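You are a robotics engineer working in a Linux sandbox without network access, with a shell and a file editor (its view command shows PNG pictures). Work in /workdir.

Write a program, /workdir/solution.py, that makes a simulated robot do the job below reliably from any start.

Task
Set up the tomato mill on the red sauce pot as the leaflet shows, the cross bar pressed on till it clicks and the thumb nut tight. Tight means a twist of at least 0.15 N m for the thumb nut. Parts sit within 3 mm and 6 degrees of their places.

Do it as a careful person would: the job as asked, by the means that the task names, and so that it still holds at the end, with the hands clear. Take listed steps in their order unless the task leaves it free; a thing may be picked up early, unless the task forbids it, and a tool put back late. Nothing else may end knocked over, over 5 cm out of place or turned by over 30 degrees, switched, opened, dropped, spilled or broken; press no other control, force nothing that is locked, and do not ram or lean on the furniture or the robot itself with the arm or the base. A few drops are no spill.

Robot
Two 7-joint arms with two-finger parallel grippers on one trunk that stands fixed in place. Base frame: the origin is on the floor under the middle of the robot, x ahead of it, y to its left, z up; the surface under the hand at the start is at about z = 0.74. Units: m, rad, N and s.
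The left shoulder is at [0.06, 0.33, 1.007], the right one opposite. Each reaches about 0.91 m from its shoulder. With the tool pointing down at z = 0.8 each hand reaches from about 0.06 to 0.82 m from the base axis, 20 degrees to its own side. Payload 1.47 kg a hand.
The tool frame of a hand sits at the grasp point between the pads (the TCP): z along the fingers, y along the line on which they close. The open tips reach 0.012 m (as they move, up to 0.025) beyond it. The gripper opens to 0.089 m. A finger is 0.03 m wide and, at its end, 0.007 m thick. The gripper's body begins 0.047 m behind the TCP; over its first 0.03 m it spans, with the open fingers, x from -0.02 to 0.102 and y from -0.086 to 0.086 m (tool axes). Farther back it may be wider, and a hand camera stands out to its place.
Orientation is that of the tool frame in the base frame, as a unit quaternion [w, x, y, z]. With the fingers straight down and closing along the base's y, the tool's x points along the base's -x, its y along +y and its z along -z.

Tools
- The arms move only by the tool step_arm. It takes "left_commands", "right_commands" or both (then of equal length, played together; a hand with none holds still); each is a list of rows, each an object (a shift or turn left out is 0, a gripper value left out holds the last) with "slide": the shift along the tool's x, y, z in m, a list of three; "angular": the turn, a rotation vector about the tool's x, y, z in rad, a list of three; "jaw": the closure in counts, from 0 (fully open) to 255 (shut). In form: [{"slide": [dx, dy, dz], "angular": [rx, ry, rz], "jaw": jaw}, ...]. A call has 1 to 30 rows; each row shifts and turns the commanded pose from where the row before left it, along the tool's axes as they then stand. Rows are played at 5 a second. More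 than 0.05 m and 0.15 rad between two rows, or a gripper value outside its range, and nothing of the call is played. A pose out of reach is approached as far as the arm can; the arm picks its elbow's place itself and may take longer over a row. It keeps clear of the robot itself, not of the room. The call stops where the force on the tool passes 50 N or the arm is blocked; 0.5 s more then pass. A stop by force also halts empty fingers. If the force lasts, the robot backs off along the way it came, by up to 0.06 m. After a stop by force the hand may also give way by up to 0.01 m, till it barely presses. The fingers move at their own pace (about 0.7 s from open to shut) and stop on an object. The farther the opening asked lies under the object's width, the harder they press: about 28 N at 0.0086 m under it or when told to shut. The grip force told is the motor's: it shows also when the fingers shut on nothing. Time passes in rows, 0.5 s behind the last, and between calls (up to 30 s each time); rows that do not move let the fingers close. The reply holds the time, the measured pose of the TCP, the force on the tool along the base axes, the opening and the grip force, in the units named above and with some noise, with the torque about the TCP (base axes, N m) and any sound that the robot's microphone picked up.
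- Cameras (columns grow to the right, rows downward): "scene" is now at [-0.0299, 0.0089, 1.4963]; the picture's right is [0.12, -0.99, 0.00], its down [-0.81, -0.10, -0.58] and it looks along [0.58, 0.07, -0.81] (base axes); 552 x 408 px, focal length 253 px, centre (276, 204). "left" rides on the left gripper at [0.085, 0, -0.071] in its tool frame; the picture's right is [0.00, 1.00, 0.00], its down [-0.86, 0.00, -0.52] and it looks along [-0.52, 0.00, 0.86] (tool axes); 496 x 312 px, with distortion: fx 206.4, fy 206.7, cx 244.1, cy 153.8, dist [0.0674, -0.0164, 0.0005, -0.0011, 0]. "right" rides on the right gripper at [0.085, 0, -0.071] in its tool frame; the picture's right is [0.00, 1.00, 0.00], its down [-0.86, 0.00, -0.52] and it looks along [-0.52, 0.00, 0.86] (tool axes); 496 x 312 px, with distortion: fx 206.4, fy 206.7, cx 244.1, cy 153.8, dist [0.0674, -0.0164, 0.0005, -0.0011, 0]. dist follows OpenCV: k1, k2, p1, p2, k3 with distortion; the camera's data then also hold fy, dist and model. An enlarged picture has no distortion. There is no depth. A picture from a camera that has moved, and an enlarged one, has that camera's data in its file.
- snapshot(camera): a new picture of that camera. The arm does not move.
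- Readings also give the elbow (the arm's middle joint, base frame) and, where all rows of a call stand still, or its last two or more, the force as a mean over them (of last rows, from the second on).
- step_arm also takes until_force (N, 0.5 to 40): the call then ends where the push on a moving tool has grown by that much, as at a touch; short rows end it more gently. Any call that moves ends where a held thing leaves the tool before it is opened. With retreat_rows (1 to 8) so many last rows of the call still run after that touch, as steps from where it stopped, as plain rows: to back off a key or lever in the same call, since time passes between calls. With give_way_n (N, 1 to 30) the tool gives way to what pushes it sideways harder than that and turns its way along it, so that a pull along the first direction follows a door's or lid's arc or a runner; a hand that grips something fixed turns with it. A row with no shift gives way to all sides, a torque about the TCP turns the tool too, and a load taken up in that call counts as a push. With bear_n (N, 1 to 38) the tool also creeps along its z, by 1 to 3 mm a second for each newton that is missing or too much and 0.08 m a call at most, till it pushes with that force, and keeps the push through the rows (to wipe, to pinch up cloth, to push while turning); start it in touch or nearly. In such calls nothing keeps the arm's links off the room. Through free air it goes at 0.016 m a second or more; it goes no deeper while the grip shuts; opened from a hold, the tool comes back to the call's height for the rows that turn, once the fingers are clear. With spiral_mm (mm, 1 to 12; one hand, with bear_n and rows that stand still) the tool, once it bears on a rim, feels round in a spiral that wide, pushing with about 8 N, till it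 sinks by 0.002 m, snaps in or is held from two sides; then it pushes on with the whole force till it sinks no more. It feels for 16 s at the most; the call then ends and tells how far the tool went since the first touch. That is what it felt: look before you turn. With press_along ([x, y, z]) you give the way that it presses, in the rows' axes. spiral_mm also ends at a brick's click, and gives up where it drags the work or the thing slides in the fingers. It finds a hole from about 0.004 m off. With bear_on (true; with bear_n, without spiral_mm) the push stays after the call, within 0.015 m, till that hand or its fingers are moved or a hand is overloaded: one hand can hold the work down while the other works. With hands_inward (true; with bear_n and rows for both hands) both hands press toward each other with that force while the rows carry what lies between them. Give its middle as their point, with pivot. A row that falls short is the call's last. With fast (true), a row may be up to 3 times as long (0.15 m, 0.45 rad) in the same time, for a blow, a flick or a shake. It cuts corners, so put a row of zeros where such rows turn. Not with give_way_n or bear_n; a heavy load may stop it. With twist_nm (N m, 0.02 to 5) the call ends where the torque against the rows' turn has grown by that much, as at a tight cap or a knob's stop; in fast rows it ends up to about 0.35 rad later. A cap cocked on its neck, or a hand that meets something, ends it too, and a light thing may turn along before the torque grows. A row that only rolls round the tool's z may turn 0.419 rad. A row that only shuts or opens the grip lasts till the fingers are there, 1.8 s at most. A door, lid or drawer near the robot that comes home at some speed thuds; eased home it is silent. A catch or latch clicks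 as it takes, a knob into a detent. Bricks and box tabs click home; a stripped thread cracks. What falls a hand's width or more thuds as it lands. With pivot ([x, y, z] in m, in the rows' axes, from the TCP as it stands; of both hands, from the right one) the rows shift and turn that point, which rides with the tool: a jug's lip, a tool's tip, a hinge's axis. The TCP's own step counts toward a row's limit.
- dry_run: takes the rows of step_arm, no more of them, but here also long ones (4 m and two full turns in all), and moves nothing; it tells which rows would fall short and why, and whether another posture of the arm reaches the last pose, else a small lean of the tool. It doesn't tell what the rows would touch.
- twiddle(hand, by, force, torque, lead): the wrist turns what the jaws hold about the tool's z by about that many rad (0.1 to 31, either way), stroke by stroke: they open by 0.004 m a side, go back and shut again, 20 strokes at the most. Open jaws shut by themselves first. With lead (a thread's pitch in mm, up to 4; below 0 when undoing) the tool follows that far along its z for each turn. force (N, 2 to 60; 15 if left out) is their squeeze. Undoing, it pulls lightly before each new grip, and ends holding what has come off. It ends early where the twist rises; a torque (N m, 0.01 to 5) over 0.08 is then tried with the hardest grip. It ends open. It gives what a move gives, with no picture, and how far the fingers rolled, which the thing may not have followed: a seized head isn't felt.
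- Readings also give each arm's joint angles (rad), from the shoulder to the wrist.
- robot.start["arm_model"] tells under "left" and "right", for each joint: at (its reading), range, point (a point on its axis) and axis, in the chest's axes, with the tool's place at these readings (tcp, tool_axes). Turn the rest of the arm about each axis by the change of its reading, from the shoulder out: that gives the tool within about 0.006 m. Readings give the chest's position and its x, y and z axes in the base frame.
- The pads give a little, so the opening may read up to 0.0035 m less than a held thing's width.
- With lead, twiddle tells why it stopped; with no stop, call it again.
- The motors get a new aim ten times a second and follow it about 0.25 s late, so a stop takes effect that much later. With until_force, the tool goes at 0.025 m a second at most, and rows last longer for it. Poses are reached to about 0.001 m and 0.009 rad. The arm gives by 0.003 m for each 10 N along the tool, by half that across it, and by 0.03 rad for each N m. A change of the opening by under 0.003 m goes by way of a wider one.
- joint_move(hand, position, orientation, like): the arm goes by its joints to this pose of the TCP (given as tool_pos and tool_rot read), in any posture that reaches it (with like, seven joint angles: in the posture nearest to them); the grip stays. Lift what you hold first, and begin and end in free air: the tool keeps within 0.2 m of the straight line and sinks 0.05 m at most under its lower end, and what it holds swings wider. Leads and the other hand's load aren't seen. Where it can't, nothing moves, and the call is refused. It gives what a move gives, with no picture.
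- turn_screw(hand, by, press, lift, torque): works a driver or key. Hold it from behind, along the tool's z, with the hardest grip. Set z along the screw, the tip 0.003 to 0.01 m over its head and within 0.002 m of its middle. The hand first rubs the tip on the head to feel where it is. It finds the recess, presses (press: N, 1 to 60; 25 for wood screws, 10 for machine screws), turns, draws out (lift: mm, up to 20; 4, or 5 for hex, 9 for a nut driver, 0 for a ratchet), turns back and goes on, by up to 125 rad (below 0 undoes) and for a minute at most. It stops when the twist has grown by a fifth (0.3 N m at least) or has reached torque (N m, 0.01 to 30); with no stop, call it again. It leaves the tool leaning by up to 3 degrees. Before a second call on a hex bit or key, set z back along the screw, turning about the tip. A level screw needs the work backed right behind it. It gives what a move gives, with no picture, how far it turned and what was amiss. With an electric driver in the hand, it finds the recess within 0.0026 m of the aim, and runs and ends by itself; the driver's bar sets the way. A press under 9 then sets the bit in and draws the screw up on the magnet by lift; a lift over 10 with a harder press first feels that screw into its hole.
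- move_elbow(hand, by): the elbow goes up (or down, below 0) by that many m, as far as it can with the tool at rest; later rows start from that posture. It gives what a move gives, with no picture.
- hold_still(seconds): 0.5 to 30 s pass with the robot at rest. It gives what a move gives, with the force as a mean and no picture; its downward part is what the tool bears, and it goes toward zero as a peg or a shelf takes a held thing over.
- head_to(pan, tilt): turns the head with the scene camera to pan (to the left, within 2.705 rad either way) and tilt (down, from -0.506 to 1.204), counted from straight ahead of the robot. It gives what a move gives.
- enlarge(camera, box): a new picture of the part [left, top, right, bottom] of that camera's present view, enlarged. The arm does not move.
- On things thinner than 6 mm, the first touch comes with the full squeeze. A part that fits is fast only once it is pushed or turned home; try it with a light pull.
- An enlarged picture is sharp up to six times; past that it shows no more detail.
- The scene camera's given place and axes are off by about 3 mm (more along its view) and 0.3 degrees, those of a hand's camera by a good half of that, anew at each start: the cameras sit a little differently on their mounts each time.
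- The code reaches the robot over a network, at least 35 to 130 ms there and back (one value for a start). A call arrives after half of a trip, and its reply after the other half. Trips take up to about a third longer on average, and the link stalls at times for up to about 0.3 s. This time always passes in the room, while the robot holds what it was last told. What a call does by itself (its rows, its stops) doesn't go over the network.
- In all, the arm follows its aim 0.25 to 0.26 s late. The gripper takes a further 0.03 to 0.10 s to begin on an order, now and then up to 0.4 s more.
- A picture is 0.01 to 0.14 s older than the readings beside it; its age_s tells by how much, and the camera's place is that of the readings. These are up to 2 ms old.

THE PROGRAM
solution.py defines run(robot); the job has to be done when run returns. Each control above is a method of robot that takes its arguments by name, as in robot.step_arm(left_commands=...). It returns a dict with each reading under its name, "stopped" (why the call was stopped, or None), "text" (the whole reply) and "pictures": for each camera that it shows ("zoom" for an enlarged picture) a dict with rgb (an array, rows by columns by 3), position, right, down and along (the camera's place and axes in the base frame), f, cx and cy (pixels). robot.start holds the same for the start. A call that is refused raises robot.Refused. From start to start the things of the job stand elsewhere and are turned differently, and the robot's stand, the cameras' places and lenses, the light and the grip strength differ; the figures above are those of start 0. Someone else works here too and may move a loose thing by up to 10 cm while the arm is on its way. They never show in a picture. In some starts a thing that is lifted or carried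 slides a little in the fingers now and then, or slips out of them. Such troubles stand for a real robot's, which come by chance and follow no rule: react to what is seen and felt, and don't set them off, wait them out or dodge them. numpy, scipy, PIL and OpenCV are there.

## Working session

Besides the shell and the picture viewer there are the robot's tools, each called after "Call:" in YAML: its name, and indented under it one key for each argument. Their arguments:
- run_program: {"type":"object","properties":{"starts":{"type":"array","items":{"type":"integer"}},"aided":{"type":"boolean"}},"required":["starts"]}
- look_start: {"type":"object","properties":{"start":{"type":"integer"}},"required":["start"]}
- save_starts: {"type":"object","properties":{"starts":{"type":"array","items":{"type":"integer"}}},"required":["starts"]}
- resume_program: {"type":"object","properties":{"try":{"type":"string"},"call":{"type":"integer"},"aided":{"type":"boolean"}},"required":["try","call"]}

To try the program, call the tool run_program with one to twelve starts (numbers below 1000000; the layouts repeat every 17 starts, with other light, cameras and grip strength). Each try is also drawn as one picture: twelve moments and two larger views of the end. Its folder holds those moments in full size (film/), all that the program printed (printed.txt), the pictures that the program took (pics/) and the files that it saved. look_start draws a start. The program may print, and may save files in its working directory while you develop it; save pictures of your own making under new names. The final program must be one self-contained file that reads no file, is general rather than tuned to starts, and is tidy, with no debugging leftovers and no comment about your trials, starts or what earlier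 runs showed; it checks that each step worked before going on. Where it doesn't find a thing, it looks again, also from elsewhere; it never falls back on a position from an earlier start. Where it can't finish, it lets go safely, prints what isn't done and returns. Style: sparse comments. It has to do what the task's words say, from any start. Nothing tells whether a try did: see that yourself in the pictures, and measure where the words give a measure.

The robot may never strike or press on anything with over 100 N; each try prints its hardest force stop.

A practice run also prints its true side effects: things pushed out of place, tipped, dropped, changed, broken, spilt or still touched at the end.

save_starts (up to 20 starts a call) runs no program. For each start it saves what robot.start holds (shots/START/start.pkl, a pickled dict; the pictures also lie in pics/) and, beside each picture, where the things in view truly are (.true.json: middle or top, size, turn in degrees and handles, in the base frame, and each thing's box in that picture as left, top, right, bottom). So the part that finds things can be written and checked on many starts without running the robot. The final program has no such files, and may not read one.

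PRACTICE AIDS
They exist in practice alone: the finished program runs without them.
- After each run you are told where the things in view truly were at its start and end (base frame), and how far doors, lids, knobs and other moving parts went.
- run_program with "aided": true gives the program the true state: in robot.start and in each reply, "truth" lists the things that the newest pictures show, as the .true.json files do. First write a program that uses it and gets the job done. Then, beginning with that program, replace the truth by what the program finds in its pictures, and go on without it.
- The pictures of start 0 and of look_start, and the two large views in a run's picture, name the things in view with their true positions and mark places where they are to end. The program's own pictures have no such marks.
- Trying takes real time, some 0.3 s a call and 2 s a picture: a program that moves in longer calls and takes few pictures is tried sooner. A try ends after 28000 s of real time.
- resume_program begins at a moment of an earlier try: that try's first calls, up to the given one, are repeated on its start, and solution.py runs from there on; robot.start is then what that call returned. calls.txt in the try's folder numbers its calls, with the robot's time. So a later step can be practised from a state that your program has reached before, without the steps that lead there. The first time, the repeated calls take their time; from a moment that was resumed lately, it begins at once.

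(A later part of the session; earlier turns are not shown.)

```bash
cd /workdir; cat src/70_scene.py
```

```text
# ---------------------------------------------------------------- knowing where things are

# The share of a thing's edges that the pictures must bear out.
SEEN = dict(pot=0.27, bowl=0.36, disc=0.3, paddle=0.4, spring=0.33, bar=0.45, crank=0.42, nut=0.33)
HOOKED = 0.064
PARKED = dict(left=frame([0.30, 0.42, 1.28], pointing(0.2)), right=frame([0.30, -0.31, 1.30], pointing(0.1)))


def turned(name, T):
    """The pose T, and those turned a little from it about the upright."""
    step = min(0.004 / SHAPES[name].radius, 0.1)
    angles = [0] if name in ("disc", "nut", "spring") else spread(max(4 * step, 0.22), step)
    return [frame(T[:3, 3], rot(a * Z) @ T[:3, :3]) for a in angles]


def likely_poses(name, T):
    """The poses to try for a part that was seen only roughly at T."""
    if name == "bowl" or aloft(name, T):
        return turned(name, T) + [T @ spin(a) for a in around(120) if name == "bowl"]
    unsure = name in ("pot", "paddle", "spring", "nut") or lean(T) > 0.3
    turns = [P[:3, :3] for P in turned(name, T)] + (postures(name, False) if unsure else [])
    middles = place(T, SHAPES[name].centre + np.outer(spread(0.08 * (name == "bar"), 0.04), X))
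    return [shifted(resting(name, R), middle * [1, 1, 0]) for R in turns for middle in middles]


def propped(T):
    """The poses near T in which the bar leans on something with one of its long edges."""
    turns = [rot((bearing(T[:, 0]) + yaw) * Z) @ rot(roll * DEG * X)
             for yaw in spread(0.03, 0.015) for roll in (30, -30, 55, -55)]
    return [shifted(resting("bar", R), place(T, SHAPES["bar"].centre) * [1, 1, 0]) for R in turns]


def best_match(name, views, starts, shifts, step, others):
    """The pose, near one of the shifted starts, that the views bear out best."""
    shape, bias, fits = SHAPES[name], 0.015 * (name == "bowl"), []
    for T in scan(views, shape, starts, shifts, step):
        T = fit(views, shape, T, [0.01, 0.01, 0.004, 0.05, 0.05, 0.3], others, reaches=(5, 3, 1.5))
        fits.append(fit(views, shape, *settled(name, T), others, reaches=(2, 1.5, 0.8)))
    return max(fits, key=lambda P: (agreement(views, shape, P, others) - bias * norm(rotvec(P @ inv(starts[0])))).sum())


def righted(name, views, T):
    """Settles which way up a part lies. The disc goes by its stub, as its rim merges with the bowl's ledge."""
    if name != "disc":
        return min(aliases(name, T), key=lean)
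    up, down = sorted([T, T @ frame(0.003 * Z, rot(np.pi * Y))], key=lean)
    if aloft(name, T):
        up = fit(views, SHAPES["stub"], up, [0.003, 0.003, 0.005, 0.003, 0.003, 0.003], reaches=(4, 3, 1.5, 0.8))
    return up if agreement(views, SHAPES["stub"], up).max() > 0.3 else down


def looks_right(name, views, T):
    """Tells the round parts from other rings: the nut is black, and the disc is full of holes."""
    if name == "nut":
        return np.median([view.shade(place(T, SHAPES[name].cloud)) for view in views]) < 0.72
    if name == "disc":
        return max(view.speckle(place(T, ring(0.032, 0.003, 48)), 0.004) for view in views) > 0.3
    return True


class Scene:
    """The poses of the things, and the ways to look at them. setbacks counts those of the present step."""

    def __init__(self, robot):
        self.robot, self.readings = robot, dict(robot.start)
        self.left, self.right = Arm(robot, self.readings, "left"), Arm(robot, self.readings, "right")
        self.things, self.fitted, self.setbacks = {}, [], 0
        self.table, self.wall, self.fixtures, self.backdrop = None, None, np.array([[1.1, 0, 1.0]]), []

    def obstacles(self, without=None, beside=None):
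        clouds = [place(T, SHAPES[name].hull) for name, T in self.things.items() if name != without]
        return Obstacles(self.wall, np.vstack([self.fixtures] + clouds + ([beside.outline()] if beside else [])))

    def whim(self, most):
        """A random extra cost, so that a step that has failed is not tried in just the same way."""
        return np.random.uniform(0, most * min(0.3 * self.setbacks, 1))

    def neighbours(self, name, T):
        """The things that may hide some of a part at T."""
        middle = place(T, SHAPES[name].centre)
        shapes = [(SHAPES[other], pose) for other, pose in self.things.items() if other != name]
        return [(shape, pose) for shape, pose in shapes
                if norm(place(pose, shape.centre) - middle) < shape.radius + SHAPES[name].radius + 0.02]

    def go(self, arm, goal):
        """Takes the hand to a pose high over the table."""
        q = arm.chain.solve(goal[None], 0)[0][0]
        if self.wall is not None:
            return arm.travel(goal, q, self.obstacles())
        if arm.aim[1, 3] < -0.32:
            arm.shift([0, -0.29 - arm.aim[1, 3], 0.05], step=0.04)
        arm.swing(goal, q)

    def park(self, arm):
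        if norm((arm.pose - PARKED[arm.side])[:3, 3]) > 0.01:
            self.go(arm, PARKED[arm.side])

    def other(self, arm):
        return self.left if arm is self.right else self.right

    def use(self, arm):
        self.park(self.other(arm))

    def tiles(self, camera, low, high, tile):
        """Enlarged pictures that cover that part of the camera's view."""
        corners = grid(*(np.linspace(a, b - t, int(np.ceil((b - a) / t - 1e-6))) for a, b, t in zip(low, high, tile)))
        return [self.robot.enlarge(camera=camera, box=[int(n) for n in (*c, *(c + tile))])["pictures"]["zoom"] for c in corners]

    def from_head(self):
        """The table as the head sees it; as the right hand does, if that picture is washed out."""
        self.park(self.left)
        self.park(self.right)
        self.robot.head_to(pan=0.0, tilt=0.93)
        whole = self.robot.snapshot(camera="scene")["pictures"]["scene"]
        if not 15 < np.median(whole["rgb"]) < 190:
            return self.from_above()
        view, region = View(whole), grid((0.15, 0.9), (-0.68, 0.55), (TABLE, TABLE + 0.12))
        u = view.project(region).clip(0, view.size)
        tiles = self.tiles("scene", u.min(0), u.max(0), 0.6 * view.f * view.size / view.size[0])
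        return Overview(View(stitch([whole] + tiles, camera_axes(whole), region)))

    def from_above(self):
        """The table as the right hand's camera sees it, swivelled about its lens high over the middle."""
        arm, pictures = self.right, []
        self.park(self.left)
        size = np.array(arm.camera["rgb"].shape[1::-1])
        for tilt in (0, 24, 48):
            R = pointing(0, tilt * DEG)
            P = frame([0.52, -0.1, 1.3] - R @ arm.eye[:3, 3], R)
            if tilt:
                arm.slide(P, still=3)
            else:
                self.go(arm, P)
            pictures += self.tiles("right", size * [0, 0.16], size * [1, 0.55], 0.39 * size)
        region = grid((0.15, 1.05), (-0.72, 0.6), [TABLE])
        return Overview(View(stitch(pictures, np.c_[-Y, -X, -Z], region)))

    def survey(self):
        """Finds the table, the wall, what stands at the back, and roughly all the parts."""
        overview = self.from_head()
        self.table, leaflet = overview.table(), overview.leaflet()
        self.wall = self.table[1] - 0.013
        if leaflet is not None:
            sheet = resample(np.array([leaflet[:2], leaflet[:1:-1]]), 0.01)
            self.fixtures = resample(sheet.swapaxes(0, 1), 0.01).reshape(-1, 3)
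            self.backdrop.append(leaflet[None])
            overview.claim(leaflet[None])
        for name in overview.SPOTS:
            found = overview.search(name, self.table, [(SHAPES[other], T) for other, T in self.things.items()])
            if found:
                self.things[name] = found[0][1]
                if name not in ("board", "bar"):
                    overview.claim(place(found[0][1], SHAPES[name].faces))
            if name == "bowl":
                cans = overview.cans(self.table)
                self.fixtures = np.vstack([self.fixtures, cans.reshape(-1, 3)])
                self.backdrop.append(np.hstack([cans + 0.015 * Y, cans - 0.015 * Y]))
                overview.claim(self.backdrop[-1])

    def measure_wall(self):
        """Takes a closer look at the table's right edge; the wall stands a finger's width beyond it."""
        spots = grid(np.linspace(0.3, 0.74, 60), self.table[1] + spread(0.03, 0.0005), [TABLE]).reshape(60, -1, 3)
        self.station(self.right, spots.mean((0, 1)), 0.36, [])
        view = self.right.photo(spots.reshape(-1, 3), 0.01)
        light = np.log(cv2.remap(np.float32(view.rgb).mean(2), np.float32(view.project(spots)), None, cv2.INTER_LINEAR) + 4)
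        rise = np.percentile(light[:, 8:] - light[:, :-8], 30, axis=0)
        if rise.max() > 0.12:
            self.wall = spots[0, rise.argmax() + 4, 1] - 0.0185

    def sightings(self, overview, name):
        """Up to three different places where the part may be, the likeliest first."""
        others = [(SHAPES[other], T) for other, T in self.things.items() if other != name]
        for polygons in self.backdrop:
            overview.claim(polygons)
        for other, T in self.things.items():
            if other not in (name, "board", "bar"):
                overview.claim(place(T, SHAPES[other].faces))
        height = TABLE + HOOKED * (name in self.fitted)
        found = [entry for unusual in (False, True) for entry in overview.search(name, self.table, others, unusual, height)]
        found, places = sorted(found, key=lambda entry: -entry[0]), []
        for score, T in found:
            middle = place(T, SHAPES[name].centre)
            fresh = all(norm(middle - place(P, SHAPES[name].centre)) > 0.02 or abs(lean(P) - lean(T)) > 1 for P in places)
            if fresh and score > max(0.15, 0.6 * found[0][0]):
                places.append(T)
        return places[:3]

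    def floor(self, points):
        """How low a fallen part can lie at each of the points."""
        if not self.fitted:
            return TABLE
        bowl = self.things["bowl"][:3, 3]
        bottom = 0.007 if "disc" in self.fitted else -HOOKED
        heights = [bottom, 0.007, 0.013, 0.074, -HOOKED]
        return bowl[2] + np.interp(norm((points - bowl)[..., :2]), [0.056, 0.057, 0.063, 0.095, 0.096], heights)

    def in_mill(self, arm, name):
        """The likeliest pose of a part, supposing that it has fallen into the mill or onto the pot."""
        shape, views, foot = SHAPES[name], [], self.things["pot"][:3, 3]
        step = np.clip(shape.radius / 4, 0.006, 0.009)
        spots = grid(spread(0.1, step), spread(0.1, step), np.arange(0.075, 0.19, step))
        spots = foot + spots[norm(spots[:, :2]) < np.minimum(0.02 + 0.54 * spots[:, 2], 0.1)]
        spots = spots[self.obstacles(name).gaps(spots) < shape.radius]
        for _ in range(3):
            self.station(arm, foot + 0.11 * Z, 0.26, views)
            views.append(arm.photo(foot + ring(0.075, 0.11), 0.6 * shape.radius))
        return rummage(views, shape, [(SHAPES[other], T) for other, T in self.things.items()], spots, step, self.floor)[0]

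    def guesses(self, arm, name):
        """Where to look for a part: where it last was, then where the head, a look into the mill or one from above suggest."""
        if name in self.things:
            yield self.things[name]
        self.things.pop(name, None)
        yield from self.sightings(self.from_head(), name)
        self.things.pop(name, None)
        if name not in ("pot", *self.fitted) and arm.mount.any():
            yield self.in_mill(arm, name)
        self.things.pop(name, None)
        yield from self.sightings(self.from_above(), name)
        self.things.pop(name, None)

    def station(self, arm, spot, distance, earlier, slant=0.0):
        """Brings the hand's camera to look at spot from that far, and from another side than in the earlier views."""
        obstacles, options = self.obstacles(arm.held), []
        outward = bearing(spot - arm.chain.shoulder)
        leans = [np.eye(3)] + [rot(tilt * DEG * np.cross(heading(outward + side), Z))
                               for tilt in (20, 40) for side in (0, -0.7, 0.7, np.pi)] + [rot(np.cross(heading(outward), Z))]
        for R, yaw, farther in product(leans, around(12), (0, 0.05)):
            R = R @ pointing(yaw)
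            ray = R @ rot(-26 * DEG * Y) @ Z
            P = frame(spot - (distance + farther) * ray - R @ arm.eye[:3, 3], R)
            alike = sum(ramp(np.arccos(np.clip(ray @ unit(spot - view.pose[:3, 3]), -1, 1)), 0.65, 0.1)
                        + 0.3 * max(R[:, 1] @ view.pose[:3, 0], 0) for view in earlier)
            blocked = obstacles.tree.query(spot - np.arange(0.04, distance, 0.01)[:, None] * ray)[0].min() < 0.008
            cost = 1.5 * alike + blocked + 6 * farther + (2 + 4 * slant) * abs(np.cos(slant) + ray[2])
            options.append((cost + self.whim(1), [P], arm.gap))
        ranked = arm.choose(options, obstacles, care=0.02)
        if not ranked:
            raise Setback("no place from which to look")
        arm.travel(options[ranked[0][1]][1][0], ranked[0][2], obstacles)

    def photograph(self, arm, names, margin):
        """Views of each of the parts from several sides; more of them while the camera has yet to be calibrated."""
        shape, T, views = SHAPES[names[0]], self.things[names[0]], {name: [] for name in names}
        spot, distance, count = place(T, shape.centre), 0.18 + 0.6 * shape.radius, 2 if arm.mount.any() else 4
        slant = 55 * DEG if names[0] == "pot" and self.fitted else 0
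        if aloft(names[0], T):
            if names[0] == "bowl" or lean(T) < 0.2 and norm((T - self.things["bowl"])[:2, 3]) < 0.012:
                spot = T[:3, 3] * [1, 1, 0] + (TABLE + 0.15) * Z
            else:
                distance, count = distance + max(TABLE + 0.15 - spot[2], 0), 3
        for _ in range(3 if slant else count):
            self.station(arm, spot, distance, views[names[0]], slant)
            for name in names:
                views[name].append(arm.photo(place(self.things[name], SHAPES[name].hull), margin))
        return views

    def match(self, arm, name, views, starts, shifts, step):
        """Takes the best match in the views for the part's pose, if all of them bear it out."""
        shape, others = SHAPES[name], self.neighbours(name, starts[0])
        T = best_match(name, views, starts, shifts, step, others)
        if name == "bar" and not aloft(name, T):
            rival = best_match(name, views, propped(T), grid(spread(0.03, 0.002), spread(0.03, 0.002), [0]), 0.002, others)
            T = max(T, rival, key=lambda P: agreement(views, shape, P, others).mean() + 0.02 * (P is T))
        calibrating = not arm.mount.any()
        if calibrating:
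            level = frame([*T[:2, 3], TABLE + HOOKED * aloft(name, T)], rot(bearing(T[:, 0]) * Z))
            T = fit(views, shape, level, [0.01, 0.01, 0.0002, 0.003, 0.003, 0.2], others, calibrate=True,
                    reaches=(4, 3, 2, 1.5, 1, 0.8))
        shares = agreement(views, shape, T, others)
        spare = 1 if aloft(name, T) and name not in self.fitted else len(shares) - 1
        faint = len(shares) < 2 or shares.mean() < SEEN[name] or np.sort(shares)[spare - 1] < 0.7 * SEEN[name]
        if faint or not looks_right(name, views, T):
            arm.mount *= not calibrating
            raise Setback(f"the {name} is not where it was expected")
        self.things[name] = T if name in self.fitted else righted(name, views, T)

    def examine(self, arm, name):
        """Measures a part whose pose is roughly known; gives the close views of it."""
        shape, guess = SHAPES[name], self.things[name]
        span = 0.03 if shape.radius < 0.03 else 0.021
        starts = likely_poses(name, guess)
        shifts = grid(spread(span, 0.003), spread(span, 0.003), [0] if name == "pot" else [0, 0.004, 0.008, 0.012])
        views = self.photograph(arm, [name], 0.02 if aloft(name, guess) else span + 0.006)[name]
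        if aloft(name, guess) and name not in self.fitted:
            others, step = self.neighbours(name, guess), np.clip(shape.radius / 10, 0.003, 0.006)
            spots = place(guess, shape.centre) + grid(*[spread(4 * step, step)] * 3)
            starts, shifts = [guess] + rummage(views, shape, others, spots, step, self.floor)[:3], np.zeros((1, 3))
        self.match(arm, name, views, starts, shifts, 0.003)
        self.correct_neighbours(name, views)
        return views

    def correct_neighbours(self, name, views):
        """Corrects the rough poses of the things that lie next to a part, as far as the views of it show them."""
        part = cKDTree(place(self.things[name], SHAPES[name].hull))
        for other, T in self.things.items():
            shape, others = SHAPES[other], self.neighbours(other, T)
            if other not in (name, "pot", *self.fitted) and part.query(place(T, shape.hull))[0].min() < 0.04:
                P = fit(views, shape, T, [0.006, 0.006, 0.0002, 0.003, 0.003, 0.03], others, reaches=(12, 8, 4, 2, 1))
                before, after = (agreement(views, shape, pose, others).mean() for pose in (T, P))
                if after > max(0.4, before + 0.15):
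                    self.things[other] = P

    def locate(self, arm, name):
        """Finds a part that lies about; gives the close views of it. One that turns out to lie aside is looked at anew."""
        for guess in self.guesses(arm, name):
            self.use(arm)
            self.things[name] = guess
            try:
                views = self.examine(arm, name)
                aside = norm(place(self.things[name] - guess, SHAPES[name].centre)) > 0.014
                return self.examine(arm, name) if aside and not aloft(name, guess) else views
            except Setback as setback:
                print(f"{setback}: looking further")
        raise Setback(f"the {name} is nowhere to be seen")

    def inspect(self, arm, *names):
        """Measures parts whose places are nearly known; gives the views of the last."""
        self.use(arm)
        views = self.photograph(arm, names, 0.012)
        shifts = grid(spread(0.008, 0.002), spread(0.008, 0.002), spread(0.006, 0.003))
        for name in names:
            self.match(arm, name, views[name], turned(name, self.things[name]), shifts, 0.002)
        return views[names[-1]]

    def look_in_hand(self, arm):
        """Measures how the held part sits between the fingers, where it can sink and swing but hardly shift sideways."""
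        shape, tool = SHAPES[arm.held], arm.pose
        believed, across = tool @ arm.grasp, tool[:3, 1]
        level = unit(np.cross(across, Z + 0.01 * tool[:3, 0]))
        pinch = frame(place(tool, (TIP - 0.008) * Z), np.c_[level, across, np.cross(level, across)])
        views, others = [arm.photo(place(believed, shape.hull), 0.012)], self.neighbours(arm.held, believed)
        about = dict(others=others, axes=pinch[:3, :3], pivot=(inv(believed) @ pinch)[:3, 3])
        side, sway, sag = np.clip(0.01 * shape.radius, 0.15 * MM, MM), min(shape.radius, 0.04), 0.01
        turns, shifts = grid([0], spread(0.25, min(0.002 / shape.radius, 0.08)), [0]), grid([0], [0], spread(0.024, 0.0015))
        if arm.held == "bowl":
            sag, turns, shifts = 0.06, grid(*[spread(0.08, 0.04)] * 3), grid([0], [0], spread(0.009, 0.003))
        best = fit(views, shape, believed, [side, 0.4 * MM, MM, sag, sway, sag], **about)
        share = agreement(views, shape, best, others)[0]
        starts = [pinch @ frame(R=rot(turn)) @ inv(pinch) @ believed for turn in turns]
        for T in scan(views, shape, starts, shifts @ pinch[:3, :3].T, norm(shifts[1] - shifts[0]), 5):
            T = fit(views, shape, T, [side, 0.4 * MM, 3 * MM, sag, 2 * sway, sag], reaches=(4, 3, 1.5, 0.8), **about)
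            change = 5 * norm(place(T, about["pivot"]) - pinch[:3, 3]) + 0.01 / shape.radius * norm(rotvec(T @ inv(believed)))
            rival = agreement(views, shape, T, others)[0] - 0.03 - change
            if rival > share:
                best, share = T, rival
        if arm.held == "bowl":
            slips = spread(0.22, 0.015)
            best = best @ spin(max(slips, key=lambda a: agreement(views, shape, best @ spin(a), others)[0] - 0.1 * abs(a)))
        if share < 0.2:
            raise Setback(f"the {arm.held} does not sit well in the hand")
        arm.grasp = inv(tool) @ best
```

```bash
cd /workdir; cat /tmp/t1.py; ls runs/048_start330; wc -l runs/048_start330/calls.txt; grep -n -i "stop\|50 N" runs/048_start330/calls.txt | cut -c1-250 | head -40
```

```text
exec(open('/workdir/dev/lib.py').read())
def load(k,n,mount,run='045'):
    b=f'/workdir/runs/{run}_start{k}/pics/{n:03d}_zoom'
    d=json.load(open(b+'.json')); d['rgb']=cv2.imread(b+'.png')[...,::-1].copy()
    return View(d,mount)
if __name__=='__main__':
  ims=[]
  for k,nb,nd,c,yaw in ((305,(127,130,132,135),[(126,129),(137,139,142,144)],(0.532,0.08),176),(306,(130,133,135,137),[(129,132),(140,142,144,146)],(0.591,0.064),173)):
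    mount=np.zeros(6)
    vb=[load(k,n,mount) for n in nb]
    B=frame([*c,0.804],rot(yaw*DEG*Z))
    B=fit(vb,SHAPES['bowl'],B,[0.01,0.01,0.0002,0.003,0.003,0.2],calibrate=True,reaches=(6,4,3,2,1.5,1,.8))
    print(k,'bowl',show(B),agreement(vb,SHAPES['bowl'],B),mount)
    D=B@frame(0.004*Z); others=[(SHAPES['bowl'],B)]
    for ns in nd:
        v=[load(k,n,mount) for n in ns]
        shifts = grid(spread(0.008, 0.002), spread(0.008, 0.002), spread(0.006, 0.003))
        T=best_match('disc',v,[D],shifts,0.002,others)
        print(' at seat',agreement(v,SHAPES['disc'],D,others),'best',show(T),agreement(v,SHAPES['disc'],T,others))
        for x in v[:2]: ims.append(overlay(x,[(SHAPES['disc'],T)],sc=1.5,others=others,crop=True,gamma=1))
  sheet(ims,4)
calls.txt
film
film.png
pics
printed.txt
solution.py
931 runs/048_start330/calls.txt
```

```bash
cd /workdir; head -3 runs/048_start330/calls.txt; sed -n 240,480p runs/048_start330/calls.txt | cut -c1-120 | awk '{printf "%s | ", $0} NR%3==0{print ""}'; ls runs/048_start330/film; ls runs/048_start330/pics | grep png | tr '\n' ' ' | cut -c1-2500
```

```text
1 3.5 s joint_move
2 4.7 s step_arm
3 8.6 s joint_move
240 337.2 s step_arm | 241 338.1 s step_arm | 242 338.8 s step_arm | 
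243 339.6 s step_arm | 244 340.4 s step_arm | 245 341.4 s step_arm | 
246 342.2 s step_arm | 247 343.0 s step_arm | 248 343.8 s step_arm | 
249 344.6 s step_arm | 250 345.4 s step_arm | 251 346.3 s step_arm | 
252 347.1 s step_arm | 253 347.9 s step_arm | 254 348.7 s step_arm | 
255 349.5 s step_arm | 256 350.2 s step_arm | 257 351.1 s step_arm | 
258 351.9 s step_arm | 259 352.7 s step_arm | 260 353.5 s step_arm | 
261 354.2 s step_arm | 262 355.0 s step_arm | 263 355.8 s step_arm | 
264 356.6 s step_arm | 265 357.4 s step_arm | 266 358.2 s step_arm | 
267 359.0 s step_arm | 268 359.8 s step_arm | 269 360.6 s step_arm | 
270 362.2 s step_arm | 271 364.4 s step_arm | 272 366.1 s joint_move | 
273 366.2 s enlarge | 274 366.3 s enlarge | 275 369.0 s joint_move | 
276 369.1 s enlarge | 277 369.3 s enlarge | 278 374.1 s joint_move | 
279 374.2 s enlarge | 280 377.0 s joint_move | 281 377.1 s enlarge | 
282 379.8 s step_arm | 283 381.2 s joint_move | 284 381.2 s enlarge | 
285 382.1 s step_arm | 286 385.9 s step_arm | 287 387.3 s step_arm | 
288 389.4 s step_arm | 289 391.4 s joint_move | 290 392.1 s step_arm | 
291 394.0 s joint_move | 292 394.2 s enlarge | 293 396.9 s joint_move | 
294 397.0 s enlarge | 295 399.9 s joint_move | 296 401.0 s head_to | 
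297 401.1 s snapshot | 298 401.2 s enlarge | 299 401.3 s enlarge | 
300 401.4 s enlarge | 301 401.5 s enlarge | 302 401.6 s enlarge | 
303 401.7 s enlarge | 304 401.8 s enlarge | 305 401.9 s enlarge | 
306 407.1 s joint_move | 307 407.2 s enlarge | 308 410.6 s joint_move | 
309 410.7 s enlarge | 310 412.5 s step_arm | 311 415.5 s joint_move | 
312 418.4 s joint_move | 313 418.7 s enlarge | 314 419.6 s step_arm | 
315 423.1 s step_arm | 316 424.5 s step_arm | 317 426.5 s step_arm | 
318 426.6 s enlarge | 319 428.2 s joint_move | 320 429.7 s joint_move | 
321 429.8 s enlarge | 322 430.2 s enlarge | 323 431.2 s step_arm | 
324 433.0 s step_arm | 325 433.1 s enlarge | 326 434.8 s step_arm | 
327 435.6 s step_arm | 328 436.4 s step_arm | 329 437.2 s step_arm | 
330 437.9 s step_arm | 331 438.9 s step_arm | 332 439.6 s step_arm | 
333 440.4 s step_arm | 334 441.2 s step_arm | 335 442.1 s step_arm | 
336 442.9 s step_arm | 337 443.8 s step_arm | 338 444.8 s step_arm | 
339 445.6 s step_arm | 340 446.4 s step_arm | 341 447.2 s step_arm | 
342 448.0 s step_arm | 343 448.8 s step_arm | 344 449.6 s step_arm | 
345 450.3 s step_arm | 346 451.1 s step_arm | 347 451.9 s step_arm | 
348 453.5 s step_arm | 349 455.3 s step_arm | 350 456.6 s joint_move | 
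351 458.4 s joint_move | 352 458.5 s enlarge | 353 458.6 s enlarge | 
354 459.9 s joint_move | 355 462.3 s joint_move | 356 462.4 s enlarge | 
357 462.5 s enlarge | 358 467.3 s joint_move | 359 468.4 s joint_move | 
360 468.5 s enlarge | 361 471.3 s joint_move | 362 471.4 s enlarge | 
363 473.4 s step_arm | 364 475.7 s joint_move | 365 475.8 s enlarge | 
366 476.6 s step_arm | 367 480.2 s step_arm | 368 481.4 s step_arm | 
369 483.4 s step_arm | 370 483.5 s enlarge | 371 485.1 s joint_move | 
372 486.4 s joint_move | 373 486.4 s enlarge | 374 486.8 s enlarge | 
375 487.8 s step_arm | 376 489.6 s step_arm | 377 489.7 s enlarge | 
378 491.3 s step_arm | 379 492.1 s step_arm | 380 492.9 s step_arm | 
381 493.7 s step_arm | 382 494.5 s step_arm | 383 495.4 s step_arm | 
384 496.2 s step_arm | 385 497.0 s step_arm | 386 497.8 s step_arm | 
387 498.6 s step_arm | 388 499.4 s step_arm | 389 500.2 s step_arm | 
390 501.0 s step_arm | 391 501.8 s step_arm | 392 502.6 s step_arm | 
393 503.4 s step_arm | 394 504.2 s step_arm | 395 505.0 s step_arm | 
396 505.8 s step_arm | 397 506.6 s step_arm | 398 507.4 s step_arm | 
399 508.2 s step_arm | 400 509.0 s step_arm | 401 509.8 s step_arm | 
402 510.7 s step_arm | 403 511.5 s step_arm | 404 512.3 s step_arm | 
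405 513.2 s step_arm | 406 514.0 s step_arm | 407 514.8 s step_arm | 
408 515.6 s step_arm | 409 516.4 s step_arm | 410 517.2 s step_arm | 
411 518.0 s step_arm | 412 518.8 s step_arm | 413 519.6 s step_arm | 
414 520.4 s step_arm | 415 521.2 s step_arm | 416 522.0 s step_arm | 
417 522.8 s step_arm | 418 523.6 s step_arm | 419 524.4 s step_arm | 
420 525.2 s step_arm | 421 526.1 s step_arm | 422 526.9 s step_arm | 
423 527.7 s step_arm | 424 528.7 s step_arm | 425 529.5 s step_arm | 
426 530.2 s step_arm | 427 531.0 s step_arm | 428 531.8 s step_arm | 
429 532.6 s step_arm | 430 533.4 s step_arm | 431 534.2 s step_arm | 
432 535.0 s step_arm | 433 535.8 s step_arm | 434 536.6 s step_arm | 
435 537.4 s step_arm | 436 538.2 s step_arm | 437 540.2 s step_arm | 
438 540.3 s enlarge | 439 540.5 s enlarge | 440 541.5 s step_arm | 
441 543.3 s step_arm | 442 543.4 s enlarge | 443 545.0 s step_arm | 
444 545.8 s step_arm | 445 546.6 s step_arm | 446 547.4 s step_arm | 
447 548.2 s step_arm | 448 549.0 s step_arm | 449 549.8 s step_arm | 
450 550.7 s step_arm | 451 551.5 s step_arm | 452 552.3 s step_arm | 
453 553.1 s step_arm | 454 554.0 s step_arm | 455 554.8 s step_arm | 
456 555.6 s step_arm | 457 556.4 s step_arm | 458 557.2 s step_arm | 
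459 558.0 s step_arm | 460 558.8 s step_arm | 461 559.6 s step_arm | 
462 560.4 s step_arm | 463 561.2 s step_arm | 464 562.0 s step_arm | 
465 562.8 s step_arm | 466 563.6 s step_arm | 467 564.4 s step_arm | 
468 565.1 s step_arm | 469 565.9 s step_arm | 470 566.7 s step_arm | 
471 567.5 s step_arm | 472 568.3 s step_arm | 473 569.1 s step_arm | 
474 569.9 s step_arm | 475 570.7 s step_arm | 476 571.5 s step_arm | 
477 572.3 s step_arm | 478 573.1 s step_arm | 479 573.9 s step_arm | 
480 574.7 s step_arm | 00_0s.png
01_61s.png
02_118s.png
03_191s.png
04_299s.png
05_446s.png
06_682s.png
07_812s.png
08_953s.png
09_1082s.png
10_1259s.png
11_1414s.png
000_left.png 000_right.png 000_scene.png 006_scene.png 007_zoom.png 008_zoom.png 009_zoom.png 010_zoom.png 011_zoom.png 012_zoom.png 013_zoom.png 014_zoom.png 017_zoom.png 021_zoom.png 023_zoom.png 026_zoom.png 028_zoom.png 031_zoom.png 033_zoom.png 036_zoom.png 038_zoom.png 042_zoom.png 048_zoom.png 053_zoom.png 054_zoom.png 058_zoom.png 076_zoom.png 078_zoom.png 082_zoom.png 084_zoom.png 088_zoom.png 091_zoom.png 094_zoom.png 096_zoom.png 099_zoom.png 105_zoom.png 109_zoom.png 110_zoom.png 114_zoom.png 127_zoom.png 128_zoom.png 130_zoom.png 131_zoom.png 134_zoom.png 136_zoom.png 139_zoom.png 145_zoom.png 149_zoom.png 150_zoom.png 154_zoom.png 173_zoom.png 176_zoom.png 179_zoom.png 182_zoom.png 186_zoom.png 191_zoom.png 196_zoom.png 197_zoom.png 200_zoom.png 244_zoom.png 245_zoom.png 246_zoom.png 249_zoom.png 250_zoom.png 251_zoom.png 253_zoom.png 255_zoom.png 259_zoom.png 264_zoom.png 267_zoom.png 268_zoom.png 272_zoom.png 307_zoom.png 308_zoom.png 310_zoom.png 311_zoom.png 314_zoom.png 316_zoom.png 319_zoom.png 328_zoom.png 330_zoom.png 333_scene.png 334_zoom.png 335_zoom.png 336_zoom.png 337_zoom.png 338_zoom.png 339_zoom.png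 340_zoom.png 341_zoom.png 343_zoom.png 345_zoom.png 349_zoom.png 355_zoom.png 358_zoom.png 359_zoom.png 362_zoom.png 390_zoom.png 391_zoom.png 394_zoom.png 395_zoom.png 398_zoom.png 401_zoom.png 404_zoom.png 409_zoom.png 412_zoom.png 413_zoom.png 416_zoom.png 479_zoom.png 480_zoom.png 483_zoom.png 633_zoom.png 635_zoom.png 639_scene.png 640_zoom.png 641_zoom.png 642_zoom.png 643_zoom.png 644_zoom.png 645_zoom.png 646_zoom.png 647_zoom.png 649_zoom.png 653_zoom.png 655_zoom.png 656_zoom.png 657_zoom.png 659_zoom.png 660_zoom.png 661_zoom.png 663_zoom.png 664_zoom.png 665_zoom.png 667_zoom.png 669_zoom.png 672_zoom.png 674_zoom.png 677_scene.png 678_zoom.png 679_zoom.png 680_zoom.png 681_zoom.png 682_zoom.png 683_zoom.png 684_zoom.png 685_zoom.png 687_zoom.png 689_zoom.png 691_zoom.png 692_zoom.png 693_zoom.png 695_zoom.png 696_zoom.png 697_zoom.png 700_zoom.png 701_zoom.png 702_zoom.png 704_zoom.png 706_zoom.png 709_zoom.png 711_zoom.png 713_zoom.png 715_zoom.png 719_scene.png 720_zoom.png 721_zoom.png 722_zoom.png 723_zoom.png 724_zoom.png 725_zoom.png 726_zoom.png 727_zoom.png 729_zoom.png 731_zoom.png 733_zoom.png 735_zoom.png 738_zoom.png 739_zoom.png 740_zoom.png 742_zoom.png 743_zoom.png 744_zoom.png 746_zoom.png 747_zoom.png 748_zoom.png 750_zoom.png 752_zoom.png 755_zoom.png 757_zoom.png 759_zoom.png 761_zoom.png 765_scene.
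```

View /workdir/runs/048_start330/film.png

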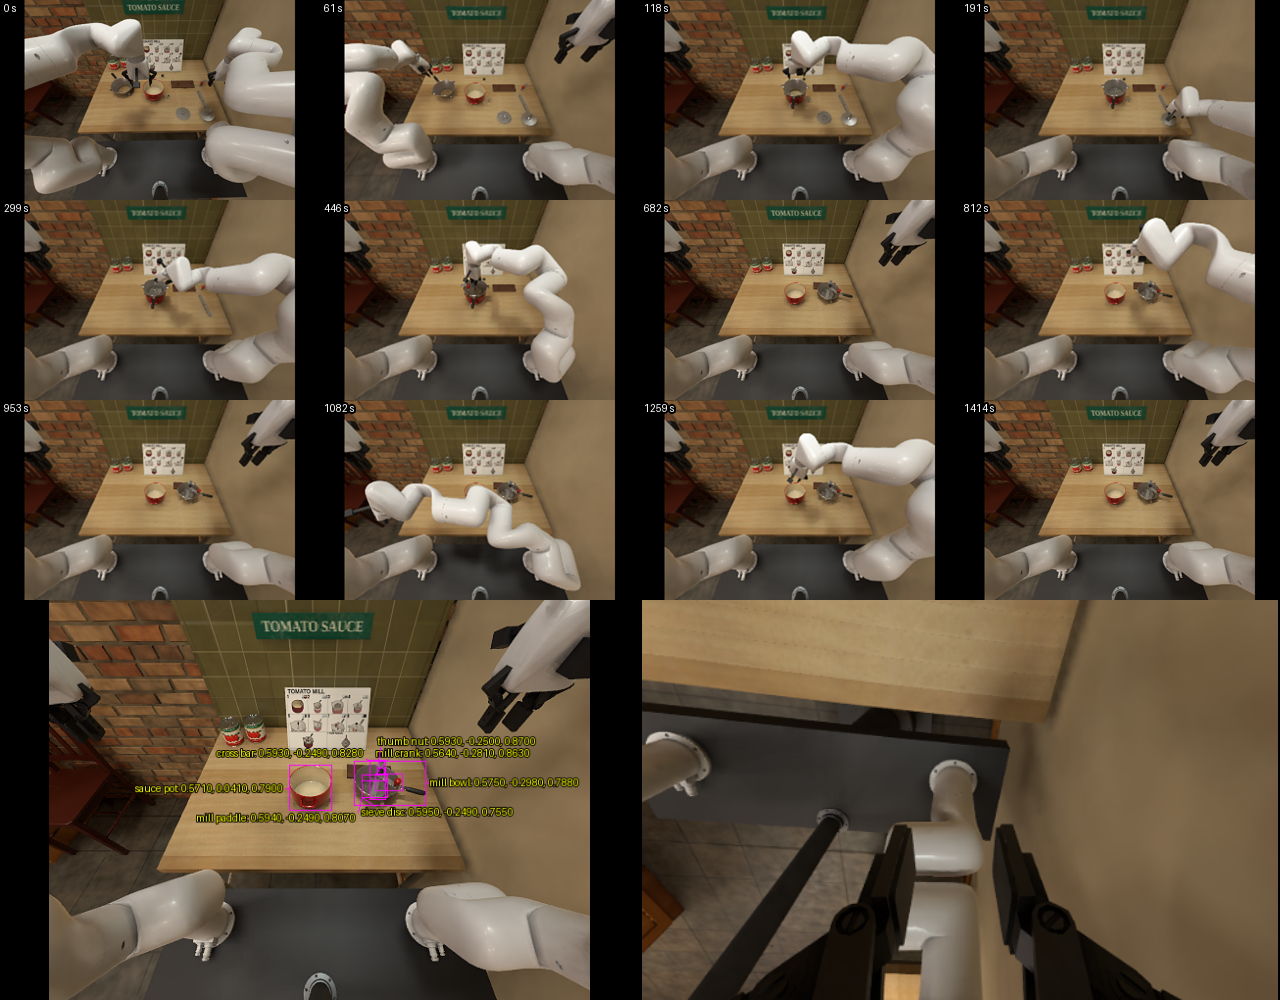

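```bash
cd /workdir; cat dev/lib.py | head -70; cat > /tmp/mont.py <<'E'
import sys,cv2,numpy as np
d=sys.argv[1]; cols=int(sys.argv[2]); W=int(sys.argv[3]); ims=[]
import glob
for n in sys.argv[4:]:
    f=glob.glob(f'/workdir/runs/{d}/pics/{int(n):03d}_*.png')[0]
    im=cv2.imread(f); im=cv2.resize(im,(W,int(W*0.66)))
    cv2.putText(im,n,(3,16),0,0.6,(0,255,255),2); ims.append(im)
while len(ims)%cols: ims.append(ims[0]*0)
cv2.imwrite('/tmp/m.png',np.vstack([np.hstack(ims[i:i+cols]) for i in range(0,len(ims),cols)]))
E
python3 /tmp/mont.py 048_start330 3 500 391 395 404 409 412 413 416 479 480 483 633 635
```

```text
import glob,pickle,sys,json,time,os
for _f in sorted(glob.glob('/workdir/src/[1-8]*.py')): exec(compile(open(_f).read(),_f,'exec'))
np.set_printoptions(precision=4,suppress=True,linewidth=160)
def from_truth(t):
    n=t['name'].split()[-1]; y=t['yaw']*DEG; c=np.array(t['centre'],float); c[2]=t['foot_top_z'][0]
    if n=='bowl': y+=TURN/4; c-=0.052*heading(y)
    if n=='crank': c-=0.041*heading(y)
    return frame(c,rot(y*Z))
def tdict(tr): return {t['name'].split()[-1]:t for t in (tr.values() if isinstance(tr,dict) else tr)}
def overlay(v,items,sc=2,others=(),gamma=0.75,crop=False,label=None):
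    im=cv2.resize(v.rgb[...,::-1],None,fx=sc,fy=sc,interpolation=cv2.INTER_CUBIC); im=(255*(im/255.)**gamma).astype(np.uint8); us=[]
    for sh,T in items:
        p,a=v.edges(sh,T,others)
        if not len(p): continue
        u=(v.project(place(T,p))+.5)*sc-.5; us.append(u)
        for x in np.round(u).astype(int): cv2.circle(im,tuple(x),0 if sc<1.9 else 1,(0,255,0),-1)
    if crop and us:
        u=np.vstack(us); lo=np.maximum(u.min(0)-25,0).astype(int); hi=(u.max(0)+25).astype(int); im=im[lo[1]:hi[1],lo[0]:hi[0]].copy()
    if label: cv2.putText(im,label,(3,13),0,0.45,(0,255,255),1)
    return im
def sheet(ims,cols,out='/tmp/a.png'):
    H=max(i.shape[0] for i in ims);W=max(i.shape[1] for i in ims)
    ims=[cv2.copyMakeBorder(i,0,H-i.shape[0]+2,0,W-i.shape[1]+2,0) for i in ims]
    while len(ims)%cols: ims.append(np.zeros_like(ims[0]))
    cv2.imwrite(out,np.vstack([np.hstack(ims[i:i+cols]) for i in range(0,len(ims),cols)]))
def survey_data(k): return pickle.load(open(glob.glob('/workdir/runs/00[89]_start%d/survey.pkl'%(k+17))[0],'rb'))
def tcp(o,h='right'):
    q=o[h+'_tool_rot']; return frame(o[h+'_tool_pos'],Rotation.from_quat([*q[1:],q[0]]).as_matrix())
def show(T): return '%s yaw %.1f lean %.1f'%(np.round(T[:3,3]*1000,1),bearing(T[:,0])/DEG,lean(T)/DEG)
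def tune(make,theta,steps,groups,rounds=4):
    """groups: [views,T,doubt,calibrate]"""
    def val(th):
        S=make(**th); return sum(agreement(g[0],S,g[1]).sum() for g in groups)/sum(len(g[0]) for g in groups)
    for r in range(rounds):
        S=make(**theta)
        for g in groups: g[1]=fit(g[0],S,g[1],g[2],calibrate=g[3],reaches=(2,1,.7))
        for k in steps:
            d=np.array([-3,-2,-1,0,1,2,3])*steps[k]*(1 if r<2 else .5); v=[val({**theta,k:theta[k]+x}) for x in d]
            v=np.convolve(np.pad(v,1,'edge'),[.2,.6,.2],'valid'); theta[k]=round(float(theta[k]+d[np.argmax(v)]),2)
        print(round(val(theta),4),theta,flush=True)
    return make(**theta)
def logged(r): return pickle.load(open('/workdir/runs/'+r+'/log.pkl','rb'))
def recs(r):
    f=open(glob.glob('/workdir/runs/'+r+'*/rec.pkl')[0],'rb'); out=[]
    while True:
        try: out.append(pickle.load(f))
        except EOFError: return out
def views_of(rec,mount=None):
    m=rec['views'][0]['mount'].copy() if mount is None else mount; out=[]
    for d in rec['views']:
        R=d['nominal']; out.append(View(dict(rgb=cv2.imdecode(d['png'],1),f=d['f'],cx=d['middle'][0],cy=d['middle'][1],position=R[:3,3],right=R[:3,0],down=R[:3,1],along=R[:3,2]),m,d['fingers']))
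    return out
```

View /tmp/m.png

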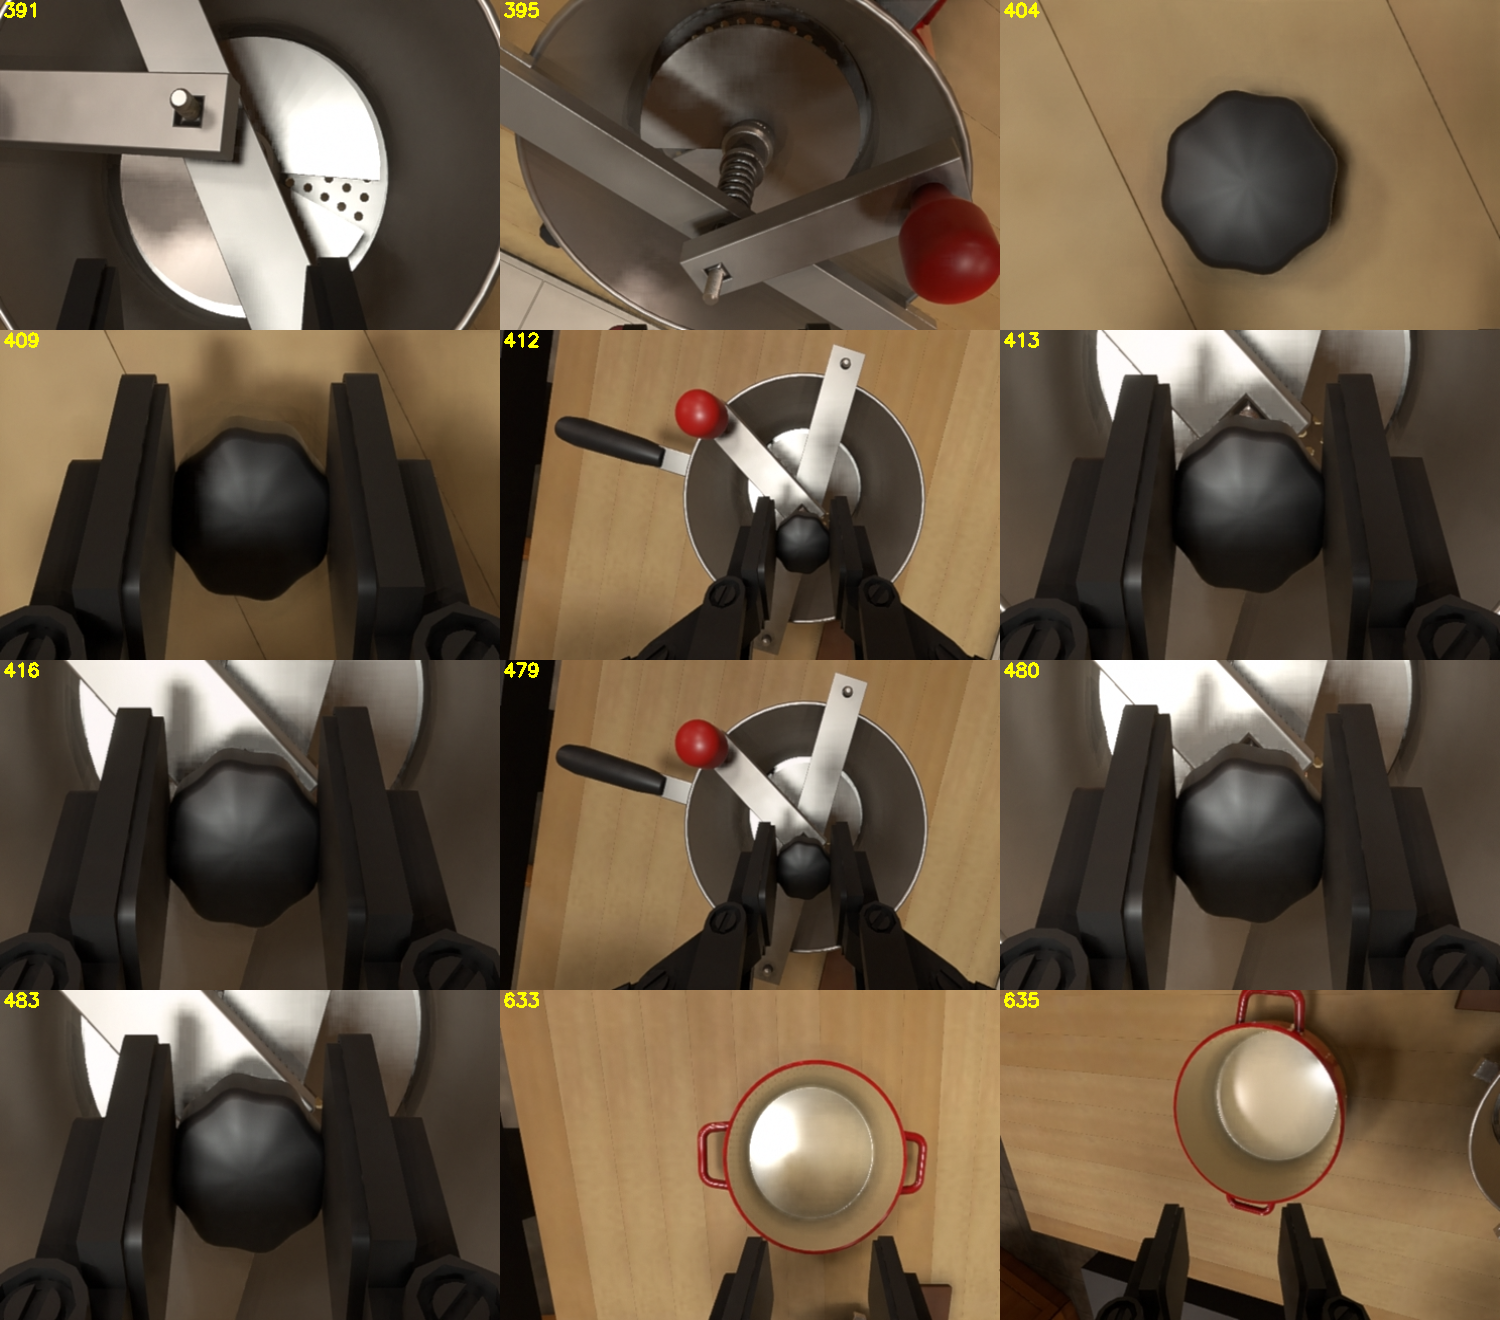

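```bash
cd /workdir; ls runs/048_start336/pics | grep png | tr '\n' ' ' | sed 's/_zoom.png//g' | cut -c1-1500; echo; ls runs/048_start338/pics | grep png | tr '\n' ' '| sed 's/_zoom.png//g' | cut -c1-900; sed -n 560,600p runs/048_start330/calls.txt | tr '\n' '|'
```

```text
000_left.png 000_right.png 000_scene.png 006_scene.png 007 008 009 010 011 012 013 014 017 021 023 026 028 031 033 036 038 042 048 053 057 061_scene.png 062 063 064 065 066 067 068 069 072 074 077 079 081 084 087 093 098 100 104_scene.png 105 106 107 108 109 110 111 112 115 118 121 123 125 127 131 136 142 143 146 163 165 168 170 173 175 177 179 183 188 192 195 197 199 201 203 207_scene.png 208 209 210 211 212 213 214 215 217 221 226_scene.png 227 228 229 230 231 232 233 234 236 238 243_scene.png 244 245 246 247 248 249 250 251 253 256 261_scene.png 262 263 264 265 266 267 268 269 271 274 279_scene.png 280 281 282 283 284 285 286 287 289 291 295_scene.png 296 297 298 299 300 301 302 303 305 307 311_scene.png 312 313 314 315 316 317 318 319 321 323 327_scene.png 328 329 330 331 332 333 334 335 337 339 343_scene.png 344 345 346 347 348 349 350 351 353 355 

000_left.png 000_right.png 000_scene.png 006_scene.png 007 008 009 010 011 012 013 014 017 021 023 026 028 031 033 036 038 042 048 055 056 059 076 078 082 084 087 089 092 094 097 103 107 108 112 124 125 127 128 131 133 136 142 148_scene.png 149 150 151 152 153 154 155 156 159 161 163 166 169 172 176_scene.png 177 178 179 180 181 182 183 184 186 189 191 193 195 198 201 204 206 208 211 212 213 215 216 217 219 220 221 223 225 228 230 232 234 239_scene.png 240 241 242 243 244 245 246 247 249 251 254 258 261 263 266 269 271 274 275 276 278 279 280 282 283 284 286 288 290 292 297_scene.png 298 299 300 301 302 303 304 305 307 309 311 313 315 318 320 323 325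 327 330 331 332 334 335 336 338 339 340 342 344 346 348 353_scene.png 354 355 356 357 358 359 360 361 363 365 367 369 372 374 376 379 381 383 387 388 389 391 392 393 395 396 397 399 401 403 406 410_scene.png 411 412 413 414 415 416 417 418 4
560 641.2 s step_arm|561 642.0 s step_arm|562 642.8 s step_arm|563 643.6 s step_arm|564 644.4 s step_arm|565 645.2 s step_arm|566 646.0 s step_arm|567 646.8 s step_arm|568 647.6 s step_arm|569 648.4 s step_arm|570 649.2 s step_arm|571 650.0 s step_arm|572 650.8 s step_arm|573 651.5 s step_arm|574 652.3 s step_arm|575 653.1 s step_arm|576 653.9 s step_arm|577 654.7 s step_arm|578 655.5 s step_arm|579 656.3 s step_arm|580 659.1 s step_arm|581 660.4 s step_arm|582 662.8 s joint_move|583 663.9 s joint_move|584 665.0 s step_arm|585 667.0 s step_arm|586 669.2 s step_arm|587 672.1 s joint_move|588 672.2 s enlarge|589 675.6 s joint_move|590 675.7 s enlarge|591 680.6 s joint_move|592 681.7 s head_to|593 681.8 s snapshot|594 681.9 s enlarge|595 682.0 s enlarge|596 682.1 s enlarge|597 682.2 s enlarge|598 682.3 s enlarge|599 682.4 s enlarge|600 682.5 s enlarge|
```

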